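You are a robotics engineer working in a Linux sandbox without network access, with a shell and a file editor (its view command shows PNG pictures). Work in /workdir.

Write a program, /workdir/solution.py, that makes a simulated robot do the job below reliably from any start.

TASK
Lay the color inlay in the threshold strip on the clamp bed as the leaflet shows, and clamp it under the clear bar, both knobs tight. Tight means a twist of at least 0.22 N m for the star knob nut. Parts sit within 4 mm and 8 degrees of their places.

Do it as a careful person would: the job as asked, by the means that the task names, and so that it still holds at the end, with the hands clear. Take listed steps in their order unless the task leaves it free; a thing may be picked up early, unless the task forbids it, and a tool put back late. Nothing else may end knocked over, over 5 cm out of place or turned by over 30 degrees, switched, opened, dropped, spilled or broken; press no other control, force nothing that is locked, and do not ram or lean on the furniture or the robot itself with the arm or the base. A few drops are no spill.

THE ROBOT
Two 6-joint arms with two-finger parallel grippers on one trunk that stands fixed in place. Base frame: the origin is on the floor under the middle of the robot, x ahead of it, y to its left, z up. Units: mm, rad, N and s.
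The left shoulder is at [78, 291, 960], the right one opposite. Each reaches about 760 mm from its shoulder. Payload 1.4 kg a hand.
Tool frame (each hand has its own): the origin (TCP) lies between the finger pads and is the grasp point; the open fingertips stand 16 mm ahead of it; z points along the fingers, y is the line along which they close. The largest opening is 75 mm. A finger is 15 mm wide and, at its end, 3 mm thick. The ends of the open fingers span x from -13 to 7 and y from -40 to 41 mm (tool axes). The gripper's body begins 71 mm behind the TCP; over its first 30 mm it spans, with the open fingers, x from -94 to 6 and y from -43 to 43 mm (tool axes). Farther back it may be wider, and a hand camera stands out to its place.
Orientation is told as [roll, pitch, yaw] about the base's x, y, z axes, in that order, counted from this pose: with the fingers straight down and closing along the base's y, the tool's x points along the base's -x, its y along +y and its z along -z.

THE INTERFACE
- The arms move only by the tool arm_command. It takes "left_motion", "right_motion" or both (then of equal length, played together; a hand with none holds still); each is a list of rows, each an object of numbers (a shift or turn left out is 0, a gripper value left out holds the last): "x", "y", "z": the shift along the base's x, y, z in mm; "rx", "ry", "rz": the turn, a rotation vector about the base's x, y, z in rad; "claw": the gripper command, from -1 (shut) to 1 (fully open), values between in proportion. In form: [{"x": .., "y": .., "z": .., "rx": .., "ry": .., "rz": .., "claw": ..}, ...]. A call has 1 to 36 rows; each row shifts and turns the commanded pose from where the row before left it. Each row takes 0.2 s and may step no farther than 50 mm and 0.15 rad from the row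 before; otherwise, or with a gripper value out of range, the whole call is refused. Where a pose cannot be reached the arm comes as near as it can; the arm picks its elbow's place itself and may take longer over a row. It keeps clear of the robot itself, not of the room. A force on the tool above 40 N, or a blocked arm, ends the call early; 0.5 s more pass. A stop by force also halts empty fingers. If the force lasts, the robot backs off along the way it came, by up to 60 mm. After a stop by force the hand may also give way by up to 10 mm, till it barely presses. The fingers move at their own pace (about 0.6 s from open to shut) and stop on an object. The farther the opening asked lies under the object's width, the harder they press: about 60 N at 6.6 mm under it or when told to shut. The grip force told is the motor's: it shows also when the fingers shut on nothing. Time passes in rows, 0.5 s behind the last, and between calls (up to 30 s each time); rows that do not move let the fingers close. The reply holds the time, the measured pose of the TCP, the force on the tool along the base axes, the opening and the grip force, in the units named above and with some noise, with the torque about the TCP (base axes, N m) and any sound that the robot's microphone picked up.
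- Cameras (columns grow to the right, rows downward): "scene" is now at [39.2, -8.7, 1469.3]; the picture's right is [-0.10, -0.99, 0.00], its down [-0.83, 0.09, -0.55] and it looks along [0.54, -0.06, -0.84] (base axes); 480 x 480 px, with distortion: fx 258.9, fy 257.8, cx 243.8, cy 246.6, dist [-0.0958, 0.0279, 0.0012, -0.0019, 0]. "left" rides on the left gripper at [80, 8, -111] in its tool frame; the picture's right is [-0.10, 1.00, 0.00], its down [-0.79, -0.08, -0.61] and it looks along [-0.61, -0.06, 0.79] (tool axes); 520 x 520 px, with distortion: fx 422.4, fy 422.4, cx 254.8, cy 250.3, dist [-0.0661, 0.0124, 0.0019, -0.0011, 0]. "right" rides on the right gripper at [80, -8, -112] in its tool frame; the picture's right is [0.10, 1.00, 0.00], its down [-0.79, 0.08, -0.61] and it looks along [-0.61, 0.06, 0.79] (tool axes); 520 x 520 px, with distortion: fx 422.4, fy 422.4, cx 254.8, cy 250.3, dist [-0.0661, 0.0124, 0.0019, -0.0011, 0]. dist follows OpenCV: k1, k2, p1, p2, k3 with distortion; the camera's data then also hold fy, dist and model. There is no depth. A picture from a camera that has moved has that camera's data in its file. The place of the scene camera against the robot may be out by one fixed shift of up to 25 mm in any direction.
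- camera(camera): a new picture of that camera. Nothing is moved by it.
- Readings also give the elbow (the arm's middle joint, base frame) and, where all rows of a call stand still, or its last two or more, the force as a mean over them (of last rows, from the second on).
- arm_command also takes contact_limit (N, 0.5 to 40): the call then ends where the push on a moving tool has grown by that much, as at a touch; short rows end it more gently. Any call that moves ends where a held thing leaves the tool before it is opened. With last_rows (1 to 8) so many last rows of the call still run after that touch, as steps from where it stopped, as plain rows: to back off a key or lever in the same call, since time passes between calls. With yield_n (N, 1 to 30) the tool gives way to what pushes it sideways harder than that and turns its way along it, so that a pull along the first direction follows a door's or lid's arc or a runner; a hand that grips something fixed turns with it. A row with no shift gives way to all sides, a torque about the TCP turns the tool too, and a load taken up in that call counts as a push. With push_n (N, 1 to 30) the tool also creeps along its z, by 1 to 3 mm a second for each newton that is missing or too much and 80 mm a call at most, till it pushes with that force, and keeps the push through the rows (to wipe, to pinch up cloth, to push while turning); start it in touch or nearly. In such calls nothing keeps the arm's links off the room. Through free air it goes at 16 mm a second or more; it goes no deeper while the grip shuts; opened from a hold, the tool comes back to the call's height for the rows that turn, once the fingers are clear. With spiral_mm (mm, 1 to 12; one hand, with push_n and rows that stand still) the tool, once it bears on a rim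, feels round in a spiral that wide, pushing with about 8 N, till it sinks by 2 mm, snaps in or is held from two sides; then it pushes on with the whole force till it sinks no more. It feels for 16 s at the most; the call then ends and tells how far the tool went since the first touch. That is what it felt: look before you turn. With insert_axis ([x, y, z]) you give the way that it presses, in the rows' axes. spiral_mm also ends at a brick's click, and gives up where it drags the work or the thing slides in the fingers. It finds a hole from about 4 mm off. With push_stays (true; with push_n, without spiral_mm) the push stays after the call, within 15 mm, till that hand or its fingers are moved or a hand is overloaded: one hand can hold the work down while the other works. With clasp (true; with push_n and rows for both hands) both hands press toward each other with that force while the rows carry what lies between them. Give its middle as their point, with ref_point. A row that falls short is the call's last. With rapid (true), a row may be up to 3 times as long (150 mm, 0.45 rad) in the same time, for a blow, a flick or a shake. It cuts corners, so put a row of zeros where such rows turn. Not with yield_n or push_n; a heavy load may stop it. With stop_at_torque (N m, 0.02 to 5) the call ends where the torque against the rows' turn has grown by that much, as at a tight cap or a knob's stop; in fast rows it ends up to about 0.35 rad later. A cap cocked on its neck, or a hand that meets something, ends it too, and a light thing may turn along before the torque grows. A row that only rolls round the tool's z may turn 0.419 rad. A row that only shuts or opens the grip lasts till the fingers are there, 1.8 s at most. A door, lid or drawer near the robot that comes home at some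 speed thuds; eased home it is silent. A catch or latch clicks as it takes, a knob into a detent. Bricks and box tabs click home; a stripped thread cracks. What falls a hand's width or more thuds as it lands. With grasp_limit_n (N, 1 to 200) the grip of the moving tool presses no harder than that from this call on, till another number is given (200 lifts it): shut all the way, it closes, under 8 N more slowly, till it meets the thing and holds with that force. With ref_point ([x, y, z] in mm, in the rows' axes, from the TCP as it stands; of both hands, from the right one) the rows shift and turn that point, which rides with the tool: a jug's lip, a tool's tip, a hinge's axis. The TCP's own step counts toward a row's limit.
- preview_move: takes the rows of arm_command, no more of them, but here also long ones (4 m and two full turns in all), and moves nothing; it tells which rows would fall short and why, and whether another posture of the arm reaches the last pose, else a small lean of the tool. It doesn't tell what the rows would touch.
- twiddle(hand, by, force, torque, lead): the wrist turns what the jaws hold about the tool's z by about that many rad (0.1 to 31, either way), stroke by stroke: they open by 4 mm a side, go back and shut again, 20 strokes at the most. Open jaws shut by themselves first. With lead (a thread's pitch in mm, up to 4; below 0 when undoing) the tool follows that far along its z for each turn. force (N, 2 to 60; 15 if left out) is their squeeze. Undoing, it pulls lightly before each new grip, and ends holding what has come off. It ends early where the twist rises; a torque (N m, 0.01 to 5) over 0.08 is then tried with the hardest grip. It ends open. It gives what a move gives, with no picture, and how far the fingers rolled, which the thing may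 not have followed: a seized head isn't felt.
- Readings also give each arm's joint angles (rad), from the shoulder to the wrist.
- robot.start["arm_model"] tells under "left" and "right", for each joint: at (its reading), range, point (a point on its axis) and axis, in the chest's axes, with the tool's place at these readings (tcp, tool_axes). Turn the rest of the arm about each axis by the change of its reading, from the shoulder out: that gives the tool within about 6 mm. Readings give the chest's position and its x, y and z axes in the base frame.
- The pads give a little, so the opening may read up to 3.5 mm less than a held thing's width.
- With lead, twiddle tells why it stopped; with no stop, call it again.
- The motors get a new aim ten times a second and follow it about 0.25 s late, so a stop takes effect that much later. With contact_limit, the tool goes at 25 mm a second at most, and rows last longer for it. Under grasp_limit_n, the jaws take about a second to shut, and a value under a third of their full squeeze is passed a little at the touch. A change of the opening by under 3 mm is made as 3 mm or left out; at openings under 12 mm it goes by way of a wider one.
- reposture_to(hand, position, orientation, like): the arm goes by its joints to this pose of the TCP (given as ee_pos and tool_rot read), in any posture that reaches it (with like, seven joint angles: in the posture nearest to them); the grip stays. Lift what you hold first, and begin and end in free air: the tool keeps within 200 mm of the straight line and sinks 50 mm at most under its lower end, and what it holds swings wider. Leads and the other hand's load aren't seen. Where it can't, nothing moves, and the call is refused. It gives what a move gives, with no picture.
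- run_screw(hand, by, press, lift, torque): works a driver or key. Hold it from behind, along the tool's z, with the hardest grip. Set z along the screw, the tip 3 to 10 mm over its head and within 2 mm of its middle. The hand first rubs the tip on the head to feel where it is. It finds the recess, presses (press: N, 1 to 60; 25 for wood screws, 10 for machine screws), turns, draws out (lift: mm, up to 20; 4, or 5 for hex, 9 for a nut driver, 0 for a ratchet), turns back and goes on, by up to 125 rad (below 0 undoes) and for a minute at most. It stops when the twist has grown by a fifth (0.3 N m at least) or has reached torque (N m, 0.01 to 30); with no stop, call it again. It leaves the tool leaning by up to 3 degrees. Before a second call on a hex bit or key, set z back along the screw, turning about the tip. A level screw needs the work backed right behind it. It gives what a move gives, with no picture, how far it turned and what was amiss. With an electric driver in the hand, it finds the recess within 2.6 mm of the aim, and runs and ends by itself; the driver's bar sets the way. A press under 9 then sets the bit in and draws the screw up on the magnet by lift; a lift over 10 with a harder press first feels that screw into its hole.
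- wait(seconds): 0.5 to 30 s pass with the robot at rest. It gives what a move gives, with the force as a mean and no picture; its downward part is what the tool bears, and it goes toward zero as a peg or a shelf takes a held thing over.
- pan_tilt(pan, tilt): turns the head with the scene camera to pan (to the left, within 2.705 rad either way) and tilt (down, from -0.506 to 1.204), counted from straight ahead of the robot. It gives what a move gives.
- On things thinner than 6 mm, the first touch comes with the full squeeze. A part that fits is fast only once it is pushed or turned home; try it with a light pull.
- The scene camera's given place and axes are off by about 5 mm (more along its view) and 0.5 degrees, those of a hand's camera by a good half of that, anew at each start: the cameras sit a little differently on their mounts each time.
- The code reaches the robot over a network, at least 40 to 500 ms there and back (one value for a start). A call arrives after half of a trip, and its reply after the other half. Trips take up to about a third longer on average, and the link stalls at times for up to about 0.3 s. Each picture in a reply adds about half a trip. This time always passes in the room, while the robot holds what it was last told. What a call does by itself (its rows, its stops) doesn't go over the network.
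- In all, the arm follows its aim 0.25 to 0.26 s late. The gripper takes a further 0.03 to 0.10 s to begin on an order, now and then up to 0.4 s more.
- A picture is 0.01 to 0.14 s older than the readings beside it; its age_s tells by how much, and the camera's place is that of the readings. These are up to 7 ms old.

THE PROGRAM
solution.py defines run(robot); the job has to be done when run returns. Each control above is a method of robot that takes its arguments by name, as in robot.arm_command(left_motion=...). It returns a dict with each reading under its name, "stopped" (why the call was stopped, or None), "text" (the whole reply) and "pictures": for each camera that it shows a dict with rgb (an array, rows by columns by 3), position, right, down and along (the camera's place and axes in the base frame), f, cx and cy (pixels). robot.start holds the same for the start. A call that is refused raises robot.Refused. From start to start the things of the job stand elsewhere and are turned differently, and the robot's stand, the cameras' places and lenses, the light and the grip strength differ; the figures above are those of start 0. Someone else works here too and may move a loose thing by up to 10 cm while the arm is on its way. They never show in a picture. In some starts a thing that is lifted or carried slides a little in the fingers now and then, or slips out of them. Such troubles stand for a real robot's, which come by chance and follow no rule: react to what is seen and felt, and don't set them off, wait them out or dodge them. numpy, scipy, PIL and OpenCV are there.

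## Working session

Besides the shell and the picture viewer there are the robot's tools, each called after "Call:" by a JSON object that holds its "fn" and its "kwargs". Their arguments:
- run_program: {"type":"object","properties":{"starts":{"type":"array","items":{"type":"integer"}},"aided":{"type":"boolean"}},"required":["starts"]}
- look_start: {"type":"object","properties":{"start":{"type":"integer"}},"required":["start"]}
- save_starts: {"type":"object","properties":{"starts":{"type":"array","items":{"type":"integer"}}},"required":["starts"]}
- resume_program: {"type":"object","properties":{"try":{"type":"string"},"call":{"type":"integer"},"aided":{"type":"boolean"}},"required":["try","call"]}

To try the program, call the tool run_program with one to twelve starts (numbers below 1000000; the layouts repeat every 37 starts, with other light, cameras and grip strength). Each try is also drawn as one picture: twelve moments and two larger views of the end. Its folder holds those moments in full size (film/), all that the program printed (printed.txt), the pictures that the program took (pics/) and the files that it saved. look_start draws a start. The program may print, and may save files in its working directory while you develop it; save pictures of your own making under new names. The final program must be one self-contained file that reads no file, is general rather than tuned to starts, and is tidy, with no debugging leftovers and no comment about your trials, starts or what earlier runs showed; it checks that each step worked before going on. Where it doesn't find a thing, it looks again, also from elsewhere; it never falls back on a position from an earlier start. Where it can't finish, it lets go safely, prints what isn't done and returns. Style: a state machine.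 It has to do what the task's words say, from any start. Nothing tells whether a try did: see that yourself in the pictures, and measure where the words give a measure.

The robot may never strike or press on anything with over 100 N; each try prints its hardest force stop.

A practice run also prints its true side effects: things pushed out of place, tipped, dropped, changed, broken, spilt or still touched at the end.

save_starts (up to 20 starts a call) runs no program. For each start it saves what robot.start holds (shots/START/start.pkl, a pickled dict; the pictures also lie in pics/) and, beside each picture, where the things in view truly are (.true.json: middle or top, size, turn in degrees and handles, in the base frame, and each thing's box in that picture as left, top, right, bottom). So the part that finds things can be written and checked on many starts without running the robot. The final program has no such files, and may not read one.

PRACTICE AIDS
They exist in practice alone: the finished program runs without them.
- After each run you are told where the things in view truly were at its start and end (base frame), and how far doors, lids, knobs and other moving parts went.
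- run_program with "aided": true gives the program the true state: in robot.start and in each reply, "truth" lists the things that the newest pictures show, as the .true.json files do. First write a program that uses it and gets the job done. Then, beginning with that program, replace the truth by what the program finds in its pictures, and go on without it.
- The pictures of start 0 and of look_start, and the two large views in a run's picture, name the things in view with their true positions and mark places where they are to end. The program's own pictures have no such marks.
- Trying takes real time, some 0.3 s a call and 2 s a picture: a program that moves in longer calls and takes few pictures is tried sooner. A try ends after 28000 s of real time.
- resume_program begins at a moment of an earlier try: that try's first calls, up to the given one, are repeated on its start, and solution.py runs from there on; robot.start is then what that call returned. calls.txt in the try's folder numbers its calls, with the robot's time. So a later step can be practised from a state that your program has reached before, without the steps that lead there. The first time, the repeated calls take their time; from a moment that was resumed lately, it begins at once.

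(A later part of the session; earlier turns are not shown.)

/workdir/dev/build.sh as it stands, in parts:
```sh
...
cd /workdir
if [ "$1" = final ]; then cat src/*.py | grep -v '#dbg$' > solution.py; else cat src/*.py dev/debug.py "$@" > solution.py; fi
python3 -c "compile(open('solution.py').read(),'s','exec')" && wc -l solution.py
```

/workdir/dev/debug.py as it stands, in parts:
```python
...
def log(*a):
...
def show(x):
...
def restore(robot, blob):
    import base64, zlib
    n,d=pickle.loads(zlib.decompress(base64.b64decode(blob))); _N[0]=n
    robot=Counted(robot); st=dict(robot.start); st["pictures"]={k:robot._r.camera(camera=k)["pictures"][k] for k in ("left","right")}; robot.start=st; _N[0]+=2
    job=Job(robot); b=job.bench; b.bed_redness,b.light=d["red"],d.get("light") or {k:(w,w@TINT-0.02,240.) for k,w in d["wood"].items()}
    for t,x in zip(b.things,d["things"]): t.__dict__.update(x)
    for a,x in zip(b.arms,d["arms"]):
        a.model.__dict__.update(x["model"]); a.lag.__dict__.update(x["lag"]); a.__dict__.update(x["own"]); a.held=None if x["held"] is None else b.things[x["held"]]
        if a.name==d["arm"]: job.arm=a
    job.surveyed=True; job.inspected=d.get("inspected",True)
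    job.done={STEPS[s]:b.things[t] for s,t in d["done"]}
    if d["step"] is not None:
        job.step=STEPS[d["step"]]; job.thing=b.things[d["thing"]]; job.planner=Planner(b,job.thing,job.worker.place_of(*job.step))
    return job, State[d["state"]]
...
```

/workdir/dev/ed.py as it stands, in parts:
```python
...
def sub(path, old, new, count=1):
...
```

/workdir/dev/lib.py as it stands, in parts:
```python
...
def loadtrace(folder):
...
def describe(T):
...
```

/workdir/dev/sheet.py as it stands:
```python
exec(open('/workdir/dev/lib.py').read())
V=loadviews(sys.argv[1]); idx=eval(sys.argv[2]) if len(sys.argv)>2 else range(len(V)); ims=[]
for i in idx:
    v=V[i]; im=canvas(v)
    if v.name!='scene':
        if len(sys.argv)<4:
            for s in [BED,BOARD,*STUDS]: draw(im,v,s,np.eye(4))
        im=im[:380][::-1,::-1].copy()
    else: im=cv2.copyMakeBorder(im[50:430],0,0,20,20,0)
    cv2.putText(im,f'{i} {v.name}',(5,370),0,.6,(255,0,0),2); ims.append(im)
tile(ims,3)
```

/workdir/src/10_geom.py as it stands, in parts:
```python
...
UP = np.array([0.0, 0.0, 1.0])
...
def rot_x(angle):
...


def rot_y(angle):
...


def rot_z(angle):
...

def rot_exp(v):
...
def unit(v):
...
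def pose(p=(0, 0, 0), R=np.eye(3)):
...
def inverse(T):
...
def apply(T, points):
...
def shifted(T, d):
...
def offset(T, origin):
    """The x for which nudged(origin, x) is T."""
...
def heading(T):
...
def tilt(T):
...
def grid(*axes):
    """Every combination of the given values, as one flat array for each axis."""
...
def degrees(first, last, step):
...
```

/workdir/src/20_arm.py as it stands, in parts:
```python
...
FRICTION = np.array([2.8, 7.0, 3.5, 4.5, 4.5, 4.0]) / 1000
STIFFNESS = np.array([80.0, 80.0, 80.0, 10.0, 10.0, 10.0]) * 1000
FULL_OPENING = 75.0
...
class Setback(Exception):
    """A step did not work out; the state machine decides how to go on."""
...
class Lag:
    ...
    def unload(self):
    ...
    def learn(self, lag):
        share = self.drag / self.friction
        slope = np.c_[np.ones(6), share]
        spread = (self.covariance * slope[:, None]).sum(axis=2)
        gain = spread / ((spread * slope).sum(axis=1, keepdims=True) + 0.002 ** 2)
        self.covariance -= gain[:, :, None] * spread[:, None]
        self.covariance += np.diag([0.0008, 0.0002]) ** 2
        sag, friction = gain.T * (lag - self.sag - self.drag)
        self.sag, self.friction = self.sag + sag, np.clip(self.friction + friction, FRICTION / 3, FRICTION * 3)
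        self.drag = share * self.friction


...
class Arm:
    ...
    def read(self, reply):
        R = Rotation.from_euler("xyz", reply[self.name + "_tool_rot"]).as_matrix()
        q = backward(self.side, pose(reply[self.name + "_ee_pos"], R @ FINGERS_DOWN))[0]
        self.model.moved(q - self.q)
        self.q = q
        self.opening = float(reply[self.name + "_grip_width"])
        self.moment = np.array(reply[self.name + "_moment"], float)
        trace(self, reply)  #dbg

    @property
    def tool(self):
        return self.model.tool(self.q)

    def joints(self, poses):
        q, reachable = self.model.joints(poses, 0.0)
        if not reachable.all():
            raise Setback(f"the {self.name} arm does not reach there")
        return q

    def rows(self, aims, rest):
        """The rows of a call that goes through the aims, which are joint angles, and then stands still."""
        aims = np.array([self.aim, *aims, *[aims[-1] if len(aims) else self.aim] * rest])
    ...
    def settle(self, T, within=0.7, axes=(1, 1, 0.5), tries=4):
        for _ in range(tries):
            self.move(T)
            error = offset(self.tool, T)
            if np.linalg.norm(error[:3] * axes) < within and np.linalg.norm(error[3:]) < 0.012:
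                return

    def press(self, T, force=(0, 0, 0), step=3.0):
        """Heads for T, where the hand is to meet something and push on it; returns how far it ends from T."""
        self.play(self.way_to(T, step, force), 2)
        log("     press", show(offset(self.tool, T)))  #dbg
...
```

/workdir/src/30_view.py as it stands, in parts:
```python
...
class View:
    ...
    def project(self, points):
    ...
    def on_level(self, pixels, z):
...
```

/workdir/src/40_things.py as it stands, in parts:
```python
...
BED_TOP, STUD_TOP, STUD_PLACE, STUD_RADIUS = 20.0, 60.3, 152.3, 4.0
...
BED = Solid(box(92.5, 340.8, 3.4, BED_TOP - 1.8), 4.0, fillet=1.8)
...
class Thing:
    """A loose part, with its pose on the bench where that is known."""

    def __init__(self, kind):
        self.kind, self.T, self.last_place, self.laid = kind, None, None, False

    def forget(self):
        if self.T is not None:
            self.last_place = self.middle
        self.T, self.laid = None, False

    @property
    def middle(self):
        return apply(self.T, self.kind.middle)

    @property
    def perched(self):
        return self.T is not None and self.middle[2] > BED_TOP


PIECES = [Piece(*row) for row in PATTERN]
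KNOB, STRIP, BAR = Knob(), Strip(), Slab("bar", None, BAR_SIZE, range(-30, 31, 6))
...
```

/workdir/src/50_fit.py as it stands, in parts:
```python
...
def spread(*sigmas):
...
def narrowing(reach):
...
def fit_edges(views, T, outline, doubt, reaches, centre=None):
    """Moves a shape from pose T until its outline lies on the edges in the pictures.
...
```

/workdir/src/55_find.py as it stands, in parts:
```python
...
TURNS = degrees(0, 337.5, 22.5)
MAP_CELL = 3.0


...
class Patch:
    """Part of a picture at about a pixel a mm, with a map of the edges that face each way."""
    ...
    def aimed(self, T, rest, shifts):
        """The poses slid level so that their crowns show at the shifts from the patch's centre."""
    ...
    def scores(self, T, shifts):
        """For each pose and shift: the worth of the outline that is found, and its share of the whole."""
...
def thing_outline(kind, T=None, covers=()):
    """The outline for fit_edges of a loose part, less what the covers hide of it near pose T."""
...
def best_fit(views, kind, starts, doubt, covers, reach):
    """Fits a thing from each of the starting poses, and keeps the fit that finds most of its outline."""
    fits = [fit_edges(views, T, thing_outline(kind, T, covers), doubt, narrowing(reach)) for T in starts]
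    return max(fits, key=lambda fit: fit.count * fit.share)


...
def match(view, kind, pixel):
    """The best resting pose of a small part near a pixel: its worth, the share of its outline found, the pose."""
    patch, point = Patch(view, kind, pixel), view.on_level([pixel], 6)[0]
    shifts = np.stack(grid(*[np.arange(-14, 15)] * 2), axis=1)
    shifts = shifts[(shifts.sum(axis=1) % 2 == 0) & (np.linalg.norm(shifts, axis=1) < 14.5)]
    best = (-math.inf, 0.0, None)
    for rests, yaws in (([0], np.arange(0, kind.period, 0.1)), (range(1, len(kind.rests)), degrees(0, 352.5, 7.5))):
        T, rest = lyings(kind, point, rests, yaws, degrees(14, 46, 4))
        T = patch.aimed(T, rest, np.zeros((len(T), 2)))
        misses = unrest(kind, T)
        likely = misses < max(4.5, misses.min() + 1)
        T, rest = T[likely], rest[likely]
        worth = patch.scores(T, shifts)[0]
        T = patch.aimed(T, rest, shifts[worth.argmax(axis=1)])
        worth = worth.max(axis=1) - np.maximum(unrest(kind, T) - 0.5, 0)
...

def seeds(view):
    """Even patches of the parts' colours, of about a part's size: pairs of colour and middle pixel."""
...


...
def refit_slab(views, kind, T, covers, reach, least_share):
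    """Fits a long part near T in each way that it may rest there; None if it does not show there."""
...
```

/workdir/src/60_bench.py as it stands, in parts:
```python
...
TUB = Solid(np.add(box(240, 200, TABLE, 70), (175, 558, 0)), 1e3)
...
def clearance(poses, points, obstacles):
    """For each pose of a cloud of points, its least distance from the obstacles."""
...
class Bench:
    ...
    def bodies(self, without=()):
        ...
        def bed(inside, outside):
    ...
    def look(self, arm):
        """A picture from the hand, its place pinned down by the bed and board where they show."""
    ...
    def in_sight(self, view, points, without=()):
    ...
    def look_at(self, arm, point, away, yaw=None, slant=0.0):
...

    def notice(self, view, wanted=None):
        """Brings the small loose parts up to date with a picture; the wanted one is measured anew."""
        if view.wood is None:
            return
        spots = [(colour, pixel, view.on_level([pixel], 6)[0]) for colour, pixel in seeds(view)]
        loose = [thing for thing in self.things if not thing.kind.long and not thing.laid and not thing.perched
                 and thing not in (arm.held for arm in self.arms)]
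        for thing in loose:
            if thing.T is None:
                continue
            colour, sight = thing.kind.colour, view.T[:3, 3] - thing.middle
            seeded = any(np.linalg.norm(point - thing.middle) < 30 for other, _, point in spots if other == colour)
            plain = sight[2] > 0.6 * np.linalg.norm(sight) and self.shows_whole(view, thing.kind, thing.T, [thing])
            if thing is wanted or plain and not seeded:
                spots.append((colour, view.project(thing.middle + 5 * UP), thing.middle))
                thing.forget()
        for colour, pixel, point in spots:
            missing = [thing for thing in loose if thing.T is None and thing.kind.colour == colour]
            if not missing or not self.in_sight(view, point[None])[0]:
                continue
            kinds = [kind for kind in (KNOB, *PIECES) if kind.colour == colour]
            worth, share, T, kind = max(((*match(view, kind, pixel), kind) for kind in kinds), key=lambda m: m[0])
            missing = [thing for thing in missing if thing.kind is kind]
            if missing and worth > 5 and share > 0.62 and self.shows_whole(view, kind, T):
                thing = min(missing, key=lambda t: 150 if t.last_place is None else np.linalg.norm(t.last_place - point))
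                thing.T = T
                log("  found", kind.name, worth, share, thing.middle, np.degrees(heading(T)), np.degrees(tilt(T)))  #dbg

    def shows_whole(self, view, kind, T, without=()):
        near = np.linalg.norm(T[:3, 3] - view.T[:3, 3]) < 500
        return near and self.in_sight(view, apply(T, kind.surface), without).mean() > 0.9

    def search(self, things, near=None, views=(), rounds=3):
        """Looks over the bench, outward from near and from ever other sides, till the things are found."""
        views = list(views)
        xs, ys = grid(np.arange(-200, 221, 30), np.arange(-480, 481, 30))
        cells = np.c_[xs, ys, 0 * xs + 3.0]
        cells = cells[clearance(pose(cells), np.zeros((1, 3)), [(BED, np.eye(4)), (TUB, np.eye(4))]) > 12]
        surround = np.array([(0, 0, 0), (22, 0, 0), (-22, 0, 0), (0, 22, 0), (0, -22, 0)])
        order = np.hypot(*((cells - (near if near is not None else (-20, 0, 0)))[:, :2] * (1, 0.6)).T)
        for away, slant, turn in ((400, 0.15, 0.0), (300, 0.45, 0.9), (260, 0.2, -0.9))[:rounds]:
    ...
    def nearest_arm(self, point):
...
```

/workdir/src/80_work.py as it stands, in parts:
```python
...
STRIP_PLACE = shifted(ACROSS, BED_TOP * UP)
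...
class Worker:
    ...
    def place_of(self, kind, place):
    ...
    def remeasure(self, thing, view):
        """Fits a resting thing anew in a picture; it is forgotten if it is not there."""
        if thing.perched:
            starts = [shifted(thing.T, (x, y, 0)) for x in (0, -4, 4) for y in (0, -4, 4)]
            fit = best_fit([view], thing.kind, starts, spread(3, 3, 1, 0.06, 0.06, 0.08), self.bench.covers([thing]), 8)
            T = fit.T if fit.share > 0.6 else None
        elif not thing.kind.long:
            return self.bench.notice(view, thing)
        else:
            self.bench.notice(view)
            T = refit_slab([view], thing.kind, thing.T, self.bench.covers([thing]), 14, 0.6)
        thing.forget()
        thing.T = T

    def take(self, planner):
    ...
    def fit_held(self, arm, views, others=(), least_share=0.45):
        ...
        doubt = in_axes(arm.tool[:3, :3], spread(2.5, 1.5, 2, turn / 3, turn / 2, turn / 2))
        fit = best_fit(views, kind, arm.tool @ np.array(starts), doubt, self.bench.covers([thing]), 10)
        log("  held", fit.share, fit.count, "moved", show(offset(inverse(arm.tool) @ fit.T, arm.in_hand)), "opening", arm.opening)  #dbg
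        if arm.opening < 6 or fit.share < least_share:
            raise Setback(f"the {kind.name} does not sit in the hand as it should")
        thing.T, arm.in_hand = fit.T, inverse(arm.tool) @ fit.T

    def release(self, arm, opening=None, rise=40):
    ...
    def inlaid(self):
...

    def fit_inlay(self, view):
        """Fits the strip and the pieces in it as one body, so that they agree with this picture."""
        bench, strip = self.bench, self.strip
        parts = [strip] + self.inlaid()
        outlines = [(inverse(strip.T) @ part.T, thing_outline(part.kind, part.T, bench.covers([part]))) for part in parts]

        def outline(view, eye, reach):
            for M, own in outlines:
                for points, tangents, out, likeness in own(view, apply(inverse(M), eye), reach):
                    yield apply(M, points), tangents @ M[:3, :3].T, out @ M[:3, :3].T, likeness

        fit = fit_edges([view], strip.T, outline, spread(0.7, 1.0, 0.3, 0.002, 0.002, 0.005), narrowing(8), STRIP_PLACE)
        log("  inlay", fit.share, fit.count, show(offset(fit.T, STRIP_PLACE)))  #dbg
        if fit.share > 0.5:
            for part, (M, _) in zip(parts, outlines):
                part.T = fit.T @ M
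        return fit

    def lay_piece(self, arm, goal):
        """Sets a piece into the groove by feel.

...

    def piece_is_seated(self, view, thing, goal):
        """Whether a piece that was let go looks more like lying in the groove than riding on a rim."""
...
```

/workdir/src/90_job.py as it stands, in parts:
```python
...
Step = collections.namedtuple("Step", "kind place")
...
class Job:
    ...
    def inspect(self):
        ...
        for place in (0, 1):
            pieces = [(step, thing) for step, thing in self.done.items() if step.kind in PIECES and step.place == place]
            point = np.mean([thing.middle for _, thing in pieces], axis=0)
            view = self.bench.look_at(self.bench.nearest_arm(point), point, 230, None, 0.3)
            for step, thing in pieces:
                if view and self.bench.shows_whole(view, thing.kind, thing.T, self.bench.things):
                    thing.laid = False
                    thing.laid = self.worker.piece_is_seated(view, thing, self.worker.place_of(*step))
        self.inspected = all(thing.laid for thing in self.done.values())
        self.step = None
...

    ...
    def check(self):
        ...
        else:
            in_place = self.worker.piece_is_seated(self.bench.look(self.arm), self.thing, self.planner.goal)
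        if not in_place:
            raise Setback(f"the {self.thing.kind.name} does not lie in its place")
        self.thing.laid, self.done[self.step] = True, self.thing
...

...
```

View /tmp/m.png

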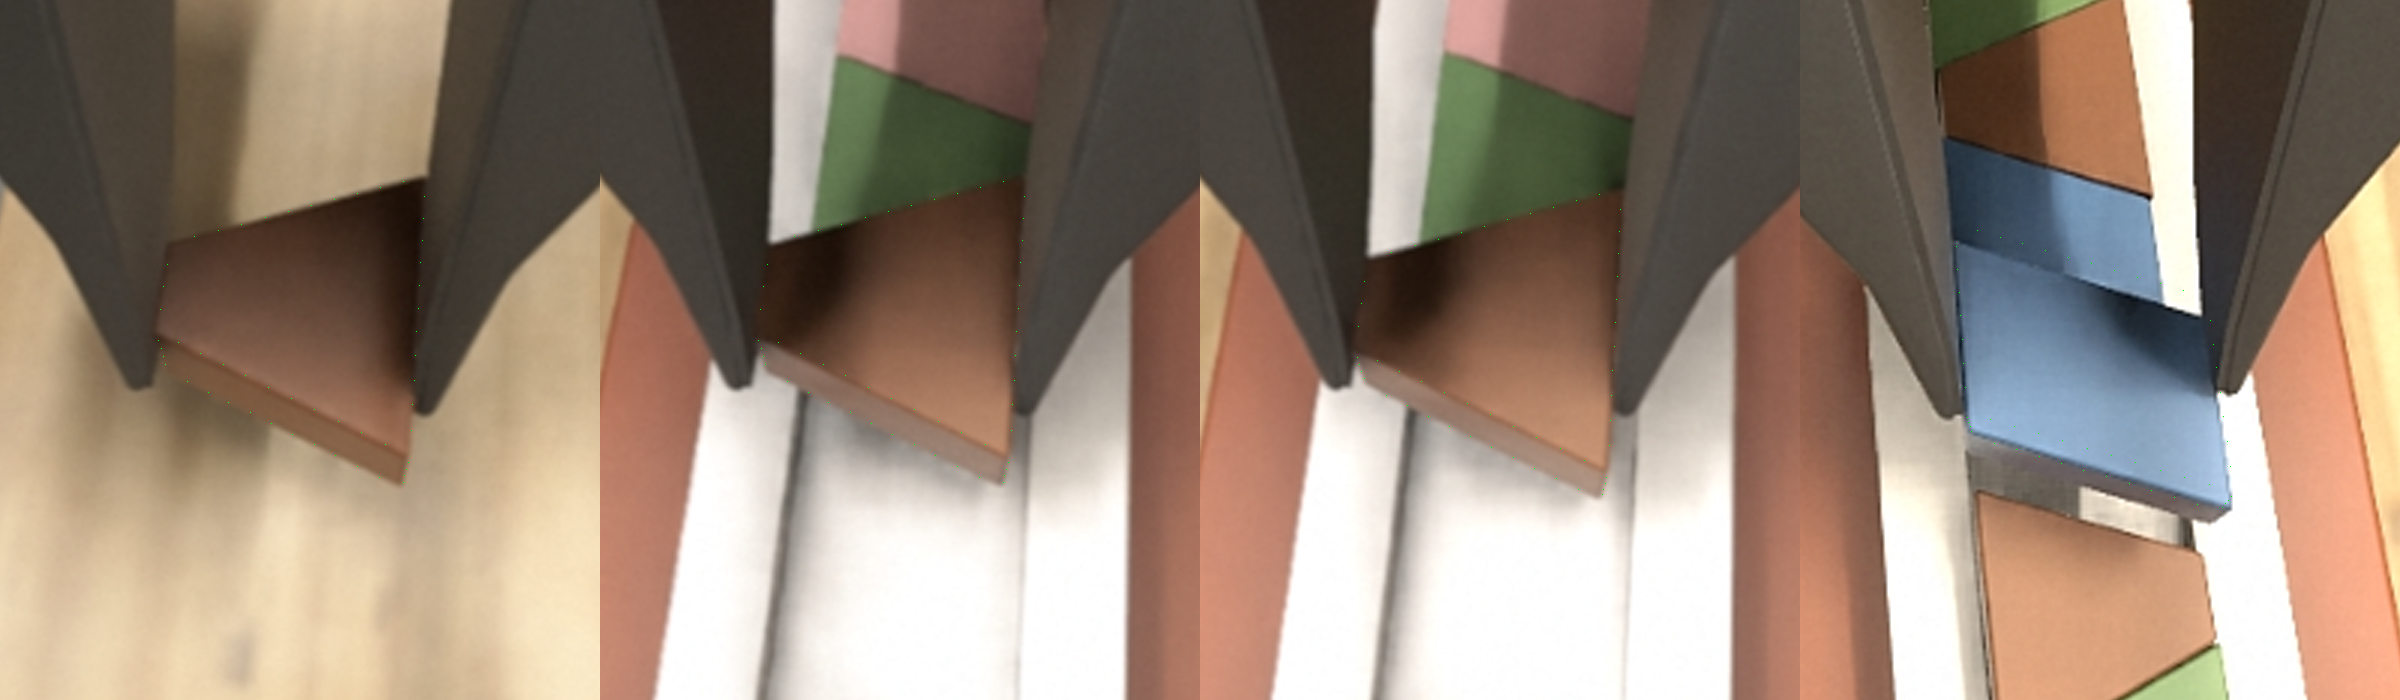

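```bash
cd /workdir && sed -n '536,556p' runs/033_start1/dbg.txt | cut -c1-150; python3 dev/sheet.py runs/033_start1 "[81,82,83]" plain
```

```text
STATE LAY ('brown piece', 1) call 447 t=936
  gap 5.25 -1.5 4.84
     move [ 15.7 -13.8   0.3  -6.7  -5.5  -0.2] sag [ -0.4  54.    3.8 -11.7  -5.8  -3.5] [ 1.9 11.5  4.6  2.8  2.   3.4]
look 83 right (0.96, 77) at [ 15.8 -32.9  65.9] moved [ 0.7 -0.1  1.9  0.1 -0.1 -0.1]
  inlay 0.34 79 [ 0.6  0.  -0.3  0.  -0.   0.5]
  held 0.59 22 moved [-2.   0.1  0.1 -0.2 -2.  -0.5] opening 29.6
     move [ 16.7 -12.6   2.1  -6.   -6.4  -0.2] sag [ -2.   82.1  11.3 -21.2 -17.1  -2.7] [ 1.8 12.5  5.5  3.2  1.5  3.4]
     move [ 17.6 -12.9   0.2  -5.9  -6.4  -0.4] sag [ -2.3 106.3  18.9 -28.2 -27.7  -3. ] [ 1.9 13.3  6.1  3.5  4.6  3.4]
     move [ 18.5 -11.8  -5.2  -5.8  -6.2  -0.3] sag [ -3.  123.6  29.2 -32.6 -35.8  -2.9] [ 2.  13.9  6.8  3.6  6.1  3.4]
     move [ 17.7 -11.   -6.9  -5.2  -5.8  -0.1] sag [ -1.9 139.3  38.2 -35.9 -37.9  -1.9] [ 1.9 14.5  7.2  3.7  6.4  3.3]
     move [ 14.8 -12.   -6.3  -5.5  -5.2  -0.1] sag [ -2.1 157.8  45.1 -43.8 -40.   -1.3] [ 1.9 15.1  7.5  4.   6.5  3.5]
     move [ 14.7 -12.   -7.   -5.5  -5.   -0.1] sag [ -2.  174.2  53.7 -52.9 -41.6  -1.4] [ 1.9 15.7  7.9  4.3  6.7  3.4]
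   TEXT ['stops so far: 1, the hardest at 41 N', 'stopped in row 4 (right hand): the force on the tool passed its limit at 41 N (the readings are from
   STOPPED stopped in row 4 (right hand): the force on the tool passed its limit at 41 N (the readings are from after the stop); the commanded pose is
SETBACK a move was stopped in row 4 (right hand): the force on the tool passed its limit at 41 N (the readings are from after the stop); the commanded
STATE RECOVER ('brown piece', 1) call 457 t=955
   TEXT ['stops so far: 1, the hardest at 41 N']
   TEXT ['stops so far: 1, the hardest at 41 N']
   TEXT ['stops so far: 1, the hardest at 41 N', 'stopped in row 30 (right hand): the held thing left the tool; the commanded pose is now the measured
   STOPPED stopped in row 30 (right hand): the held thing left the tool; the commanded pose is now the measured one
SETBACK a move was stopped in row 30 (right hand): the held thing left the tool; the commanded pose is now the measured one
```

View /tmp/m.png

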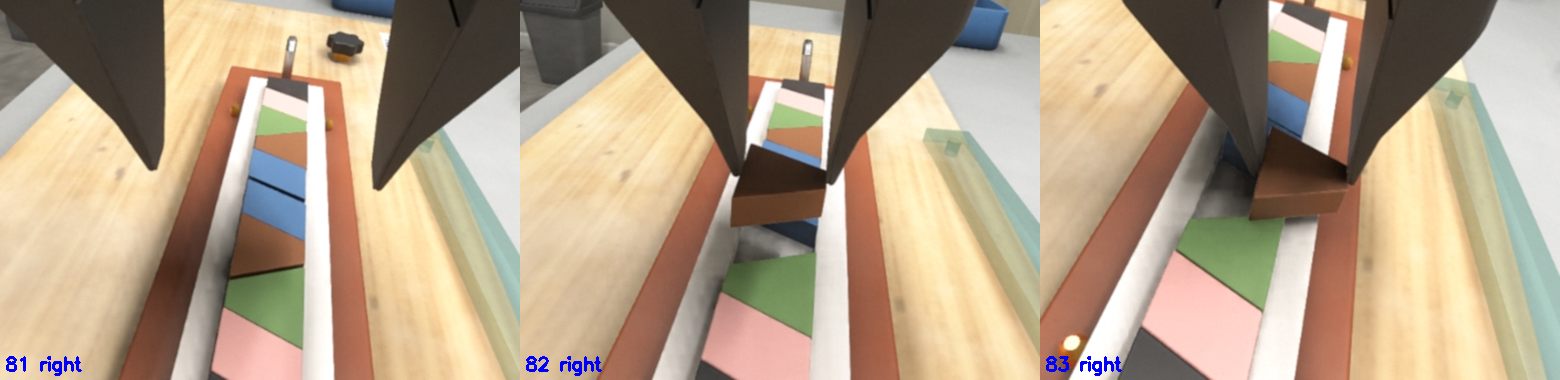

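```bash
cd /workdir && cat > /tmp/a.py <<'E'
exec(open('/workdir/dev/lib.py').read())
np.set_printoptions(precision=3)
for d in loadtrace('runs/033_start1'):
    if d['name']=='right' and 441<=d['call']<=458: print(d['call'],'aim',d['aim'],'d',np.rint((d['aim']-d['q'])*1000),'j-q',np.rint((d['j']-d['q'])*1000),np.rint(d['F']),np.rint(d['tool'][:3,3]),describe(d['tool']))
E
python3 /tmp/a.py; grep -n '^ *45[01]\b' -A1 runs/033_start1/calls.txt | cut -c1-300
```

```text
441 aim [ 0.436  0.964  1.069  0.894  1.2   -1.147] d [ -3.  22. -18.   9.   4.  -0.] j-q [ 1.  0. -1.  2. -0.  0.] [-0.  0.  0.] [ -1. -42.  68.] y91 l-24 r-3
442 aim [ 0.435  0.98   1.086  0.859  1.199 -1.154] d [ -3.  21. -16.   7.   4.  -6.] j-q [ 0.  1. -0.  0.  2. -0.] [-0.  1.  0.] [  0. -42.  57.] y91 l-24 r-3
443 aim [ 0.435  0.972  1.081  0.861  1.196 -1.149] d [ -4.  11. -15.   3.  -0.  -1.] j-q [-1.  1. -0.  1.  0. -0.] [-1. -1.  0.] [  0. -42.  57.] y91 l-24 r-3
444 aim [ 0.435  0.972  1.081  0.861  1.196 -1.149] d [ -3.  10. -11.  -0.   2.  -1.] j-q [-0.  0.  1. -1.  2.  1.] [-0. -1. -0.] [  0. -41.  58.] y91 l-24 r-3
445 aim [ 0.435  0.972  1.081  0.861  1.196 -1.149] d [ -3.  10. -11.   0.   2.  -1.] j-q [-0.  0.  1. -1.  2.  1.] [-0.  0. -0.] [  0. -41.  58.] y91 l-24 r-3
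446 aim [ 0.435  0.936  1.004  0.967  1.195 -1.151] d [ -2.   0. -26.  15.   2.  -3.] j-q [-0. -1.  1.  1. -1.  0.] [-3.  0. -1.] [  0. -42.  85.] y91 l-24 r-3
448 aim [ 0.519  1.041  0.974  0.907  1.44  -1.14 ] d [  1.  42. -13.   9.   3.   1.] j-q [ 1.  1. -1.  1.  1. -0.] [-1. -1.  5.] [ 15. -34.  67.] y93 l-13 r-11
449 aim [ 0.525  1.091  1.013  0.853  1.44  -1.137] d [  2.  88.  21. -34. -10.  -1.] j-q [ 1.  1. -1.  1.  0.  0.] [-2. -1. 13.] [ 15. -33.  64.] y93 l-12 r-11
451 aim [ 0.532  1.131  1.025  0.837  1.454 -1.119] d [ -2. 126.  25. -35. -29.   2.] j-q [ 0. -1. -0. -1. -0. -0.] [-5. -2. 18.] [ 16. -32.  64.] y92 l-11 r-12
452 aim [ 0.526  1.16   1.034  0.827  1.439 -1.119] d [ -4. 150.  35. -41. -42.  -0.] j-q [ 0.  2. -2.  2.  1.  2.] [-5. -2. 23.] [ 17. -33.  62.] y92 l-11 r-12
453 aim [ 0.525  1.185  1.042  0.819  1.425 -1.123] d [ -6. 161.  50. -42. -53.  -4.] j-q [ 0.  1. -2.  1.  0.  0.] [-6. -2. 25.] [ 18. -32.  57.] y92 l-11 r-12
454 aim [ 0.524  1.203  1.053  0.815  1.415 -1.121] d [ -2. 177.  59. -45. -48.  -0.] j-q [-1.  0. -1.  1.  0. -1.] [-6. -2. 28.] [ 17. -31.  55.] y92 l-12 r-11
455 aim [ 0.525  1.23   1.072  0.791  1.413 -1.118] d [ -3. 199.  62. -59. -50.   3.] j-q [-1.  0. -1.  0. -1.  2.] [-5. -3. 32.] [ 14. -32.  48.] y92 l-12 r-11
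456 aim [ 0.525  1.249  1.079  0.783  1.411 -1.118] d [ -2. 214.  75. -71. -51.   2.] j-q [-1.  0.  1. -1. -0.  0.] [-8. -3. 34.] [ 14. -32.  47.] y92 l-12 r-11
457 aim [ 0.525  1.266  1.088  0.773  1.409 -1.12 ] d [ -3. 255.  87. -93. -65.   1.] j-q [ 1.  1. -3.  3.  1.  1.] [1. 1. 2.] [ 16. -33.  60.] y92 l-11 r-12
450:450 941.5 s camera
451:451 944.2 s arm_command
452-452 946.0 s arm_command
```

```bash
cd /workdir && cp -r src bak/02 && cat > /tmp/e.py <<'E'
exec(open('dev/ed.py').read())
import re
# fits
sub('src/55_find.py','''    """Fits a thing from each of the starting poses, and keeps the fit that finds most of its outline."""
    fits = [fit_edges(views, T, thing_outline(kind, T, covers), doubt, narrowing(reach)) for T in starts]
''','''    """Fits a thing from each starting pose, searching near and far, and keeps the fit that finds most of its outline."""
    fits = [fit_edges(views, T, thing_outline(kind, T, covers), doubt, reaches)
            for T in starts for reaches in ((3, 2, 2), narrowing(reach))]
''')
sub('src/80_work.py','''        fit = best_fit(views, kind, arm.tool @ np.array(starts), doubt, self.bench.covers([thing]), 10)
''','''        fit = best_fit(views, kind, arm.tool @ np.array(starts), doubt, self.bench.covers([thing]), 10)
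        if fit.share < 0.7 and not kind.long:
            x, z, dip = grid((0, -4, 4), (0, 4), np.radians((0, -12, 12, -25, 25)))
            slid = pose(np.c_[x, 0 * x, z + 12], rot_y(dip)) @ pose(-12 * UP) @ arm.in_hand
            fit = best_fit(views, kind, [fit.T, *arm.tool @ slid], doubt, self.bench.covers([thing]), 6)
''')
s=open('src/80_work.py').read()
a=s.index('    def fit_inlay('); b=s.index('    def lay_piece(')
s=s[:a]+'''    def fit_inlay(self, view):
        """Fits the strip and the pieces in it as one body, so that they agree with this picture."""
        bench, parts = self.bench, [self.strip] + self.inlaid()
        outlines = [(part.seat, thing_outline(part.kind, part.T, bench.covers([part]))) for part in parts]

        def outline(view, eye, reach):
            for M, own in outlines:
                for points, tangents, out, likeness in own(view, apply(inverse(M), eye), reach):
                    yield apply(M, points), tangents @ M[:3, :3].T, out @ M[:3, :3].T, likeness

        starts = [(self.strip.T, narrowing(8)), *((shifted(STRIP_PLACE, (0, y, 0)), (4, 2, 2)) for y in (-1.5, 0, 1.5))]
        doubt = spread(0.7, 0.7, 0.3, 0.002, 0.002, 0.005)
        fit = max((fit_edges([view], T, outline, doubt, reaches, STRIP_PLACE) for T, reaches in starts), key=lambda fit: fit.count)
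        log("  inlay", fit.share, fit.count, show(offset(fit.T, STRIP_PLACE)))  #dbg
        if fit.share > 0.5:
            for part in parts:
                part.T = fit.T @ part.seat
        return fit

'''+s[b:]
a=s.index('    def piece_is_seated(')
s=s[:a]+'''    def shows_seated(self, piece, view):
        """Whether a piece looks more like lying in its seat than like riding on a rim."""
        inward, covers, fits = -np.sign(piece.seat[0, 3]) * np.eye(3)[0], self.bench.covers([piece]), []
        for asides, doubt in (((0,), spread(0.5, 2, 0.15, 0.003, 0.003, 0.02)),
                              ((-8, -5, -2, 2, 5, 8), spread(1.5, 2, 0.15, 0.003, 0.003, 0.04))):
            starts = [shifted(piece.seat, slide * inward) @ pose((0, aside, 1.5 * bool(aside)), rot_x(0.1 * np.sign(aside)))
                      for slide in (0, 2.5, 5) for aside in asides]
            fits.append(best_fit([view], piece.kind, self.strip.T @ np.array(starts), doubt, covers, 6))
        seated, riding = fits
        astray = abs(apply(inverse(self.strip.T), riding.T[:3, 3])[1]) > 2 and riding.share > seated.share + 0.15
        log("  lies", seated.share, seated.count, "riding", riding.share, riding.count, astray, "slide", (seated.T[:3, 3] - piece.T[:3, 3]) @ self.strip.T[:3, :3] @ inward)  #dbg
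        return seated.share > 0.6 and not astray

    def piece_is_seated(self, piece, view):
        """Whether the piece shows in its seat in this picture, or else in one from another side."""
        if self.shows_seated(piece, view):
            return True
        arm = self.bench.nearest_arm(piece.middle)
        for yaw, slant in ((0.0, 0.4), (1.3 * arm.side, 0.1)):
            view = self.bench.look_at(arm, piece.middle, 190, yaw, slant)
            if view and self.fit_inlay(view) and self.shows_seated(piece, view):
                return True
        return False
'''
open('src/80_work.py','w').write(s)
sub('src/80_work.py','''        if thing.perched:
            starts = [shifted(thing.T, (x, y, 0)) for x in (0, -4, 4) for y in (0, -4, 4)]
            fit = best_fit([view], thing.kind, starts, spread(3, 3, 1, 0.06, 0.06, 0.08), self.bench.covers([thing]), 8)
            T = fit.T if fit.share > 0.6 else None
        elif not thing.kind.long:
            return self.bench.notice(view, thing)
        else:
            self.bench.notice(view)
            T = refit_slab([view], thing.kind, thing.T, self.bench.covers([thing]), 14, 0.6)
        thing.forget()
        thing.T = T
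''','''        self.bench.notice(view, thing)
        if thing.kind.long:
            T = refit_slab([view], thing.kind, thing.T, self.bench.covers([thing]), 14, 0.6)
            thing.forget()
            thing.T = T
''')
sub('src/40_things.py','''    """A loose part, with its pose on the bench where that is known."""

    def __init__(self, kind):
        self.kind, self.T, self.last_place, self.laid = kind, None, None, False
''','''    """A loose part, with its pose on the bench where that is known; a piece's seat is its pose in the strip."""

    def __init__(self, kind):
        self.kind, self.T, self.last_place, self.laid, self.seat = kind, None, None, False, np.eye(4)
''')
sub('src/40_things.py','''
    @property
    def perched(self):
        return self.T is not None and self.middle[2] > BED_TOP
''','')
sub('src/90_job.py','''            view = self.bench.look_at(self.bench.nearest_arm(point), point, 230, None, 0.3)
            for step, thing in pieces:
                if view and self.bench.shows_whole(view, thing.kind, thing.T, self.bench.things):
                    thing.laid = False
                    thing.laid = self.worker.piece_is_seated(view, thing, self.worker.place_of(*step))
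''','''            view = self.bench.look_at(self.bench.nearest_arm(point), point, 230, 0.0, 0.4)
            if view is None:
                raise Setback("the inlay cannot be looked over")
            self.worker.fit_inlay(view)
            for piece in [piece for piece in pieces if not self.worker.shows_seated(piece, view)]:
                if not self.worker.piece_is_seated(piece, view):
                    piece.forget()
''')
sub('src/90_job.py','''            pieces = [(step, thing) for step, thing in self.done.items() if step.kind in PIECES and step.place == place]
            point = np.mean([thing.middle for _, thing in pieces], axis=0)
''','''            pieces = [self.done[Step(kind, place)] for kind in PIECES]
            point = np.mean([piece.middle for piece in pieces], axis=0)
''')
sub('src/90_job.py','''            in_place = self.worker.piece_is_seated(self.bench.look(self.arm), self.thing, self.planner.goal)
        if not in_place:
''','''            self.thing.seat, self.thing.laid = self.step.kind.seats[self.step.place], True
            self.thing.T, view = self.worker.place_of(*self.step), self.bench.look(self.arm)
            self.worker.fit_inlay(view)
            in_place = self.worker.piece_is_seated(self.thing, view)
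        if not in_place:
            if self.step.kind is not BAR:
                self.thing.forget()
''')
# arm guard
sub('src/20_arm.py','''        self.sag, self.friction = self.sag + sag, np.clip(self.friction + friction, FRICTION / 3, FRICTION * 3)
''','''        self.sag = np.clip(self.sag + sag, -MOST_SAG, MOST_SAG)
        self.friction = np.clip(self.friction + friction, FRICTION / 3, FRICTION * 3)
''')
sub('src/20_arm.py','''STIFFNESS = np''','''MOST_SAG = np.array([20.0, 50.0, 50.0, 80.0, 80.0, 80.0]) / 1000
STIFFNESS = np''')
sub('src/20_arm.py','''            if np.linalg.norm(error[:3] * axes) < within and np.linalg.norm(error[3:]) < 0.012:
                return
''','''            if np.linalg.norm(error[:3] * axes) < within and np.linalg.norm(error[3:]) < 0.012:
                return
        if np.linalg.norm(error[:3]) > 6:
            self.lag.unload()
            raise Setback(f"something is in the way of the {self.name} hand")
''')
# perched finding
sub('src/55_find.py','''def seeds(view):''','''class Relief:
    """The heights of the bed, of what is laid on it and of the board round it, on a grid of millimetres."""

    LOW, SIZE = np.array([-130, -250]), (260, 500)

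    def __init__(self, bodies):
        self.heights = np.zeros(self.SIZE, np.float32)
        for corners in sorted((apply(T, solid.corners) + solid.fillet * UP for solid, T in bodies), key=lambda c: c[:, 2].max()):
            outline = cv2.convexHull(np.int32(16 * (corners[:, :2] - self.LOW)[:, ::-1]))
            cv2.fillConvexPoly(self.heights, outline, float(corners[:, 2].max()), shift=4)
        self.heights = cv2.erode(self.heights, np.ones((3, 3)))

    def above(self, points):
        cells = np.clip(np.rint(points[..., :2] - self.LOW).astype(int), 0, np.subtract(self.SIZE, 1))
        return points[..., 2] - self.heights[cells[..., 0], cells[..., 1]]

    def landed(self, points, T, eye):
        """The poses moved along the sight from the eye, to where the points first touch."""
        sight = unit(T[:, :3, 3] - eye)
        T = shifted(T, sight * (75 - T[:, 2:3, 3]) / sight[:, 2:])
        cloud, way = apply(T, points), np.zeros((len(T), 1))
        for _ in range(40):
            way += np.clip(self.above(cloud + (way * sight)[:, None]).min(axis=1, keepdims=True), -0.5, 2.5)
        return shifted(T, way * sight)


def match_perched(view, kind, pixel, relief, covers):
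    """Like match, for a small part that lies on the bed or leans on it."""
    patch, eye, fits = Patch(view, kind, pixel), view.T[:3, 3], []
    tips = np.radians([(0, 0, 0), *(tip * np.array(axis) for tip in (-40, -25, -10, 10, 25, 40) for axis in ((1, 0, 0), (0, 1, 0)))])
    for rests in ([0], range(1, len(kind.rests))):
        rest, yaw, tip = grid(rests, degrees(0, 352.5, 7.5), range(len(tips)))
        T = pose(30 * UP, rot_exp(tips[tip]) @ rot_z(yaw) @ kind.rests[rest])
        T = relief.landed(kind.surface, patch.aimed(T, rest, np.zeros((len(T), 2))), eye)
        worth = patch.scores(T, SHIFTS)[0]
        T = relief.landed(kind.surface, patch.aimed(T, rest, SHIFTS[worth.argmax(axis=1)]), eye)
        for k in np.argsort(-worth.max(axis=1))[:8]:
            fitted = T[k]
            for _ in range(2):
                fitted = fit_edges([view], fitted, thing_outline(kind, fitted, covers), spread(3, 3, 0.5, 0.04, 0.04, 0.1), (3, 2, 2)).T
                fitted = relief.landed(kind.rim, fitted[None], eye)[0]
            value, share = (float(a[0, 0]) for a in patch.scores(fitted[None], np.zeros((1, 2), int)))
            fits.append((value - 1.5 * (rest[k] > 0) - 0.1 * fitted[2, :] @ (*kind.middle, 1) + 3, share, fitted))
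    return max(fits, key=lambda found: found[0])


def seeds(view):''')
sub('src/55_find.py','''    shifts = np.stack(grid(*[np.arange(-14, 15)] * 2), axis=1)
    shifts = shifts[(shifts.sum(axis=1) % 2 == 0) & (np.linalg.norm(shifts, axis=1) < 14.5)]
''','')
sub('src/55_find.py','''        worth = patch.scores(T, shifts)[0]
        T = patch.aimed(T, rest, shifts[worth.argmax(axis=1)])''','''        worth = patch.scores(T, SHIFTS)[0]
        T = patch.aimed(T, rest, SHIFTS[worth.argmax(axis=1)])''')
sub('src/55_find.py','''MAP_CELL = 3.0
''','''SHIFTS = np.array([(u, v) for u in range(-14, 15) for v in range(-14, 15) if (u + v) % 2 == 0 and math.hypot(u, v) < 14.5])
MAP_CELL = 3.0
''')
s=open('src/60_bench.py').read()
a=s.index('    def notice('); b=s.index('    def shows_whole(')
s=s[:a]+'''    def notice(self, view, wanted=None):
        """Brings the small loose parts up to date with a picture; the wanted one is measured anew."""
        if view.wood is None:
            return
        spots = seeds(view)
        loose = [thing for thing in self.things if not thing.kind.long and not thing.laid
                 and thing not in (arm.held for arm in self.arms)]

        def shows_at(thing, colour, pixel, within):
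            return thing.kind.colour == colour and np.linalg.norm(view.on_level([pixel], thing.middle[2]) - thing.middle) < within

        for thing in loose:
            if thing.T is None:
                continue
            sight = view.T[:3, 3] - thing.middle
            plain = sight[2] > 0.6 * np.linalg.norm(sight) and self.shows_whole(view, thing.kind, thing.T, [thing])
            if thing is wanted or plain and not any(shows_at(thing, *spot, 30) for spot in spots):
                spots.append((thing.kind.colour, view.project(thing.middle + 5 * UP)))
                thing.forget()
        for colour, pixel in spots:
            missing = [thing for thing in loose if thing.T is None and thing.kind.colour == colour]
            if missing and not any(shows_at(thing, colour, pixel, 10) for thing in self.things if thing.T is not None):
                self.identify(view, pixel, missing)

    def identify(self, view, pixel, missing):
        """Sees whether one of the missing things shows at the pixel. Only one that has been moved can be on the bed."""
        point, covers = view.on_level([pixel], 6)[0], self.covers()
        found = []
        for kind in dict.fromkeys(thing.kind for thing in missing):
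            if self.in_sight(view, point[None])[0]:
                found.append((*match(view, kind, pixel), kind))
            by_bed = clearance(pose(view.on_level([pixel], 25)[0]), np.zeros((1, 3)), [(BED, np.eye(4))]) < 20
            if by_bed and any(thing.last_place is not None for thing in missing):
                relief = Relief([(BED, np.eye(4)), *self.bodies([thing for thing in self.things if not thing.laid])])
                found.append((*match_perched(view, kind, pixel, relief, covers), kind))
        worth, share, T, kind = max(found, key=lambda m: m[0], default=(0, 0, None, None))
        if worth > 5 and share > 0.62 and self.shows_whole(view, kind, T, self.things if T[2, 3] > 12 else ()):
            thing = min((thing for thing in missing if thing.kind is kind),
                        key=lambda thing: 150 if thing.last_place is None else np.linalg.norm(thing.last_place - point))
            thing.T = T
            log("  found", kind.name, worth, share, thing.middle, np.degrees(heading(T)), np.degrees(tilt(T)))  #dbg

'''+s[b:]
open('src/60_bench.py','w').write(s)
sub('src/60_bench.py','''        cells = cells[clearance(pose(cells), np.zeros((1, 3)), [(BED, np.eye(4)), (TUB, np.eye(4))]) > 12]
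''','''        left_out = [(TUB, np.eye(4))] + [(BED, np.eye(4))] * (near is None)
        cells = cells[clearance(pose(cells), np.zeros((1, 3)), left_out) > 12]
''')
sub('dev/debug.py','''    if d["step"] is not None:
''','''    for s,t in job.done.items():
        if s.kind is STRIP: t.T=pose(t.T[:3,3],rot_z(heading(t.T)))
        if s.kind in PIECES: t.seat=s.kind.seats[s.place]; t.T=job.worker.strip.T@t.seat
    if d["step"] is not None:
''')
E
python3 /tmp/e.py; grep -n perched src/*.py | grep -v match_perched; dev/build.sh; cat dev/checks.py | head -30
```

```text
2599 solution.py
exec(open('/workdir/dev/fake.py').read())
import re
def checks(run):
    L=open(f'/workdir/runs/{run}/dbg.txt').read().split('\n'); V=loadviews('/workdir/runs/'+run); wood={}
    for v in V:
        if v.name=='scene': continue
        px=v.project(BARE_WOOD); px=px[v.is_free(px)]
        if len(px)>25: wood[v.name]=np.median(hues(v.sample(px[None])[0]),axis=0)
        v.wood=wood.get(v.name)
    for i,l in enumerate(L):
        m=re.match(r"STATE CHECK \('(\w+) piece', (\d)",l)
        if not m: continue
        v=V[int(L[i+1].split()[1])]; b=fake_bench(1); w=Worker(b)
        for t in b.things: t.T=None
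        w.strip.T=STRIP_PLACE; w.strip.laid=True
        for k in PIECES:
            for p in (0,1):
                th=b.all_of(k)[p]; th.T=STRIP_PLACE@k.seats[p]
                if (k.colour,str(p))==m.groups(): break
                th.laid=True
            else: continue
            break
        yield v,b,w,th,k,p
```

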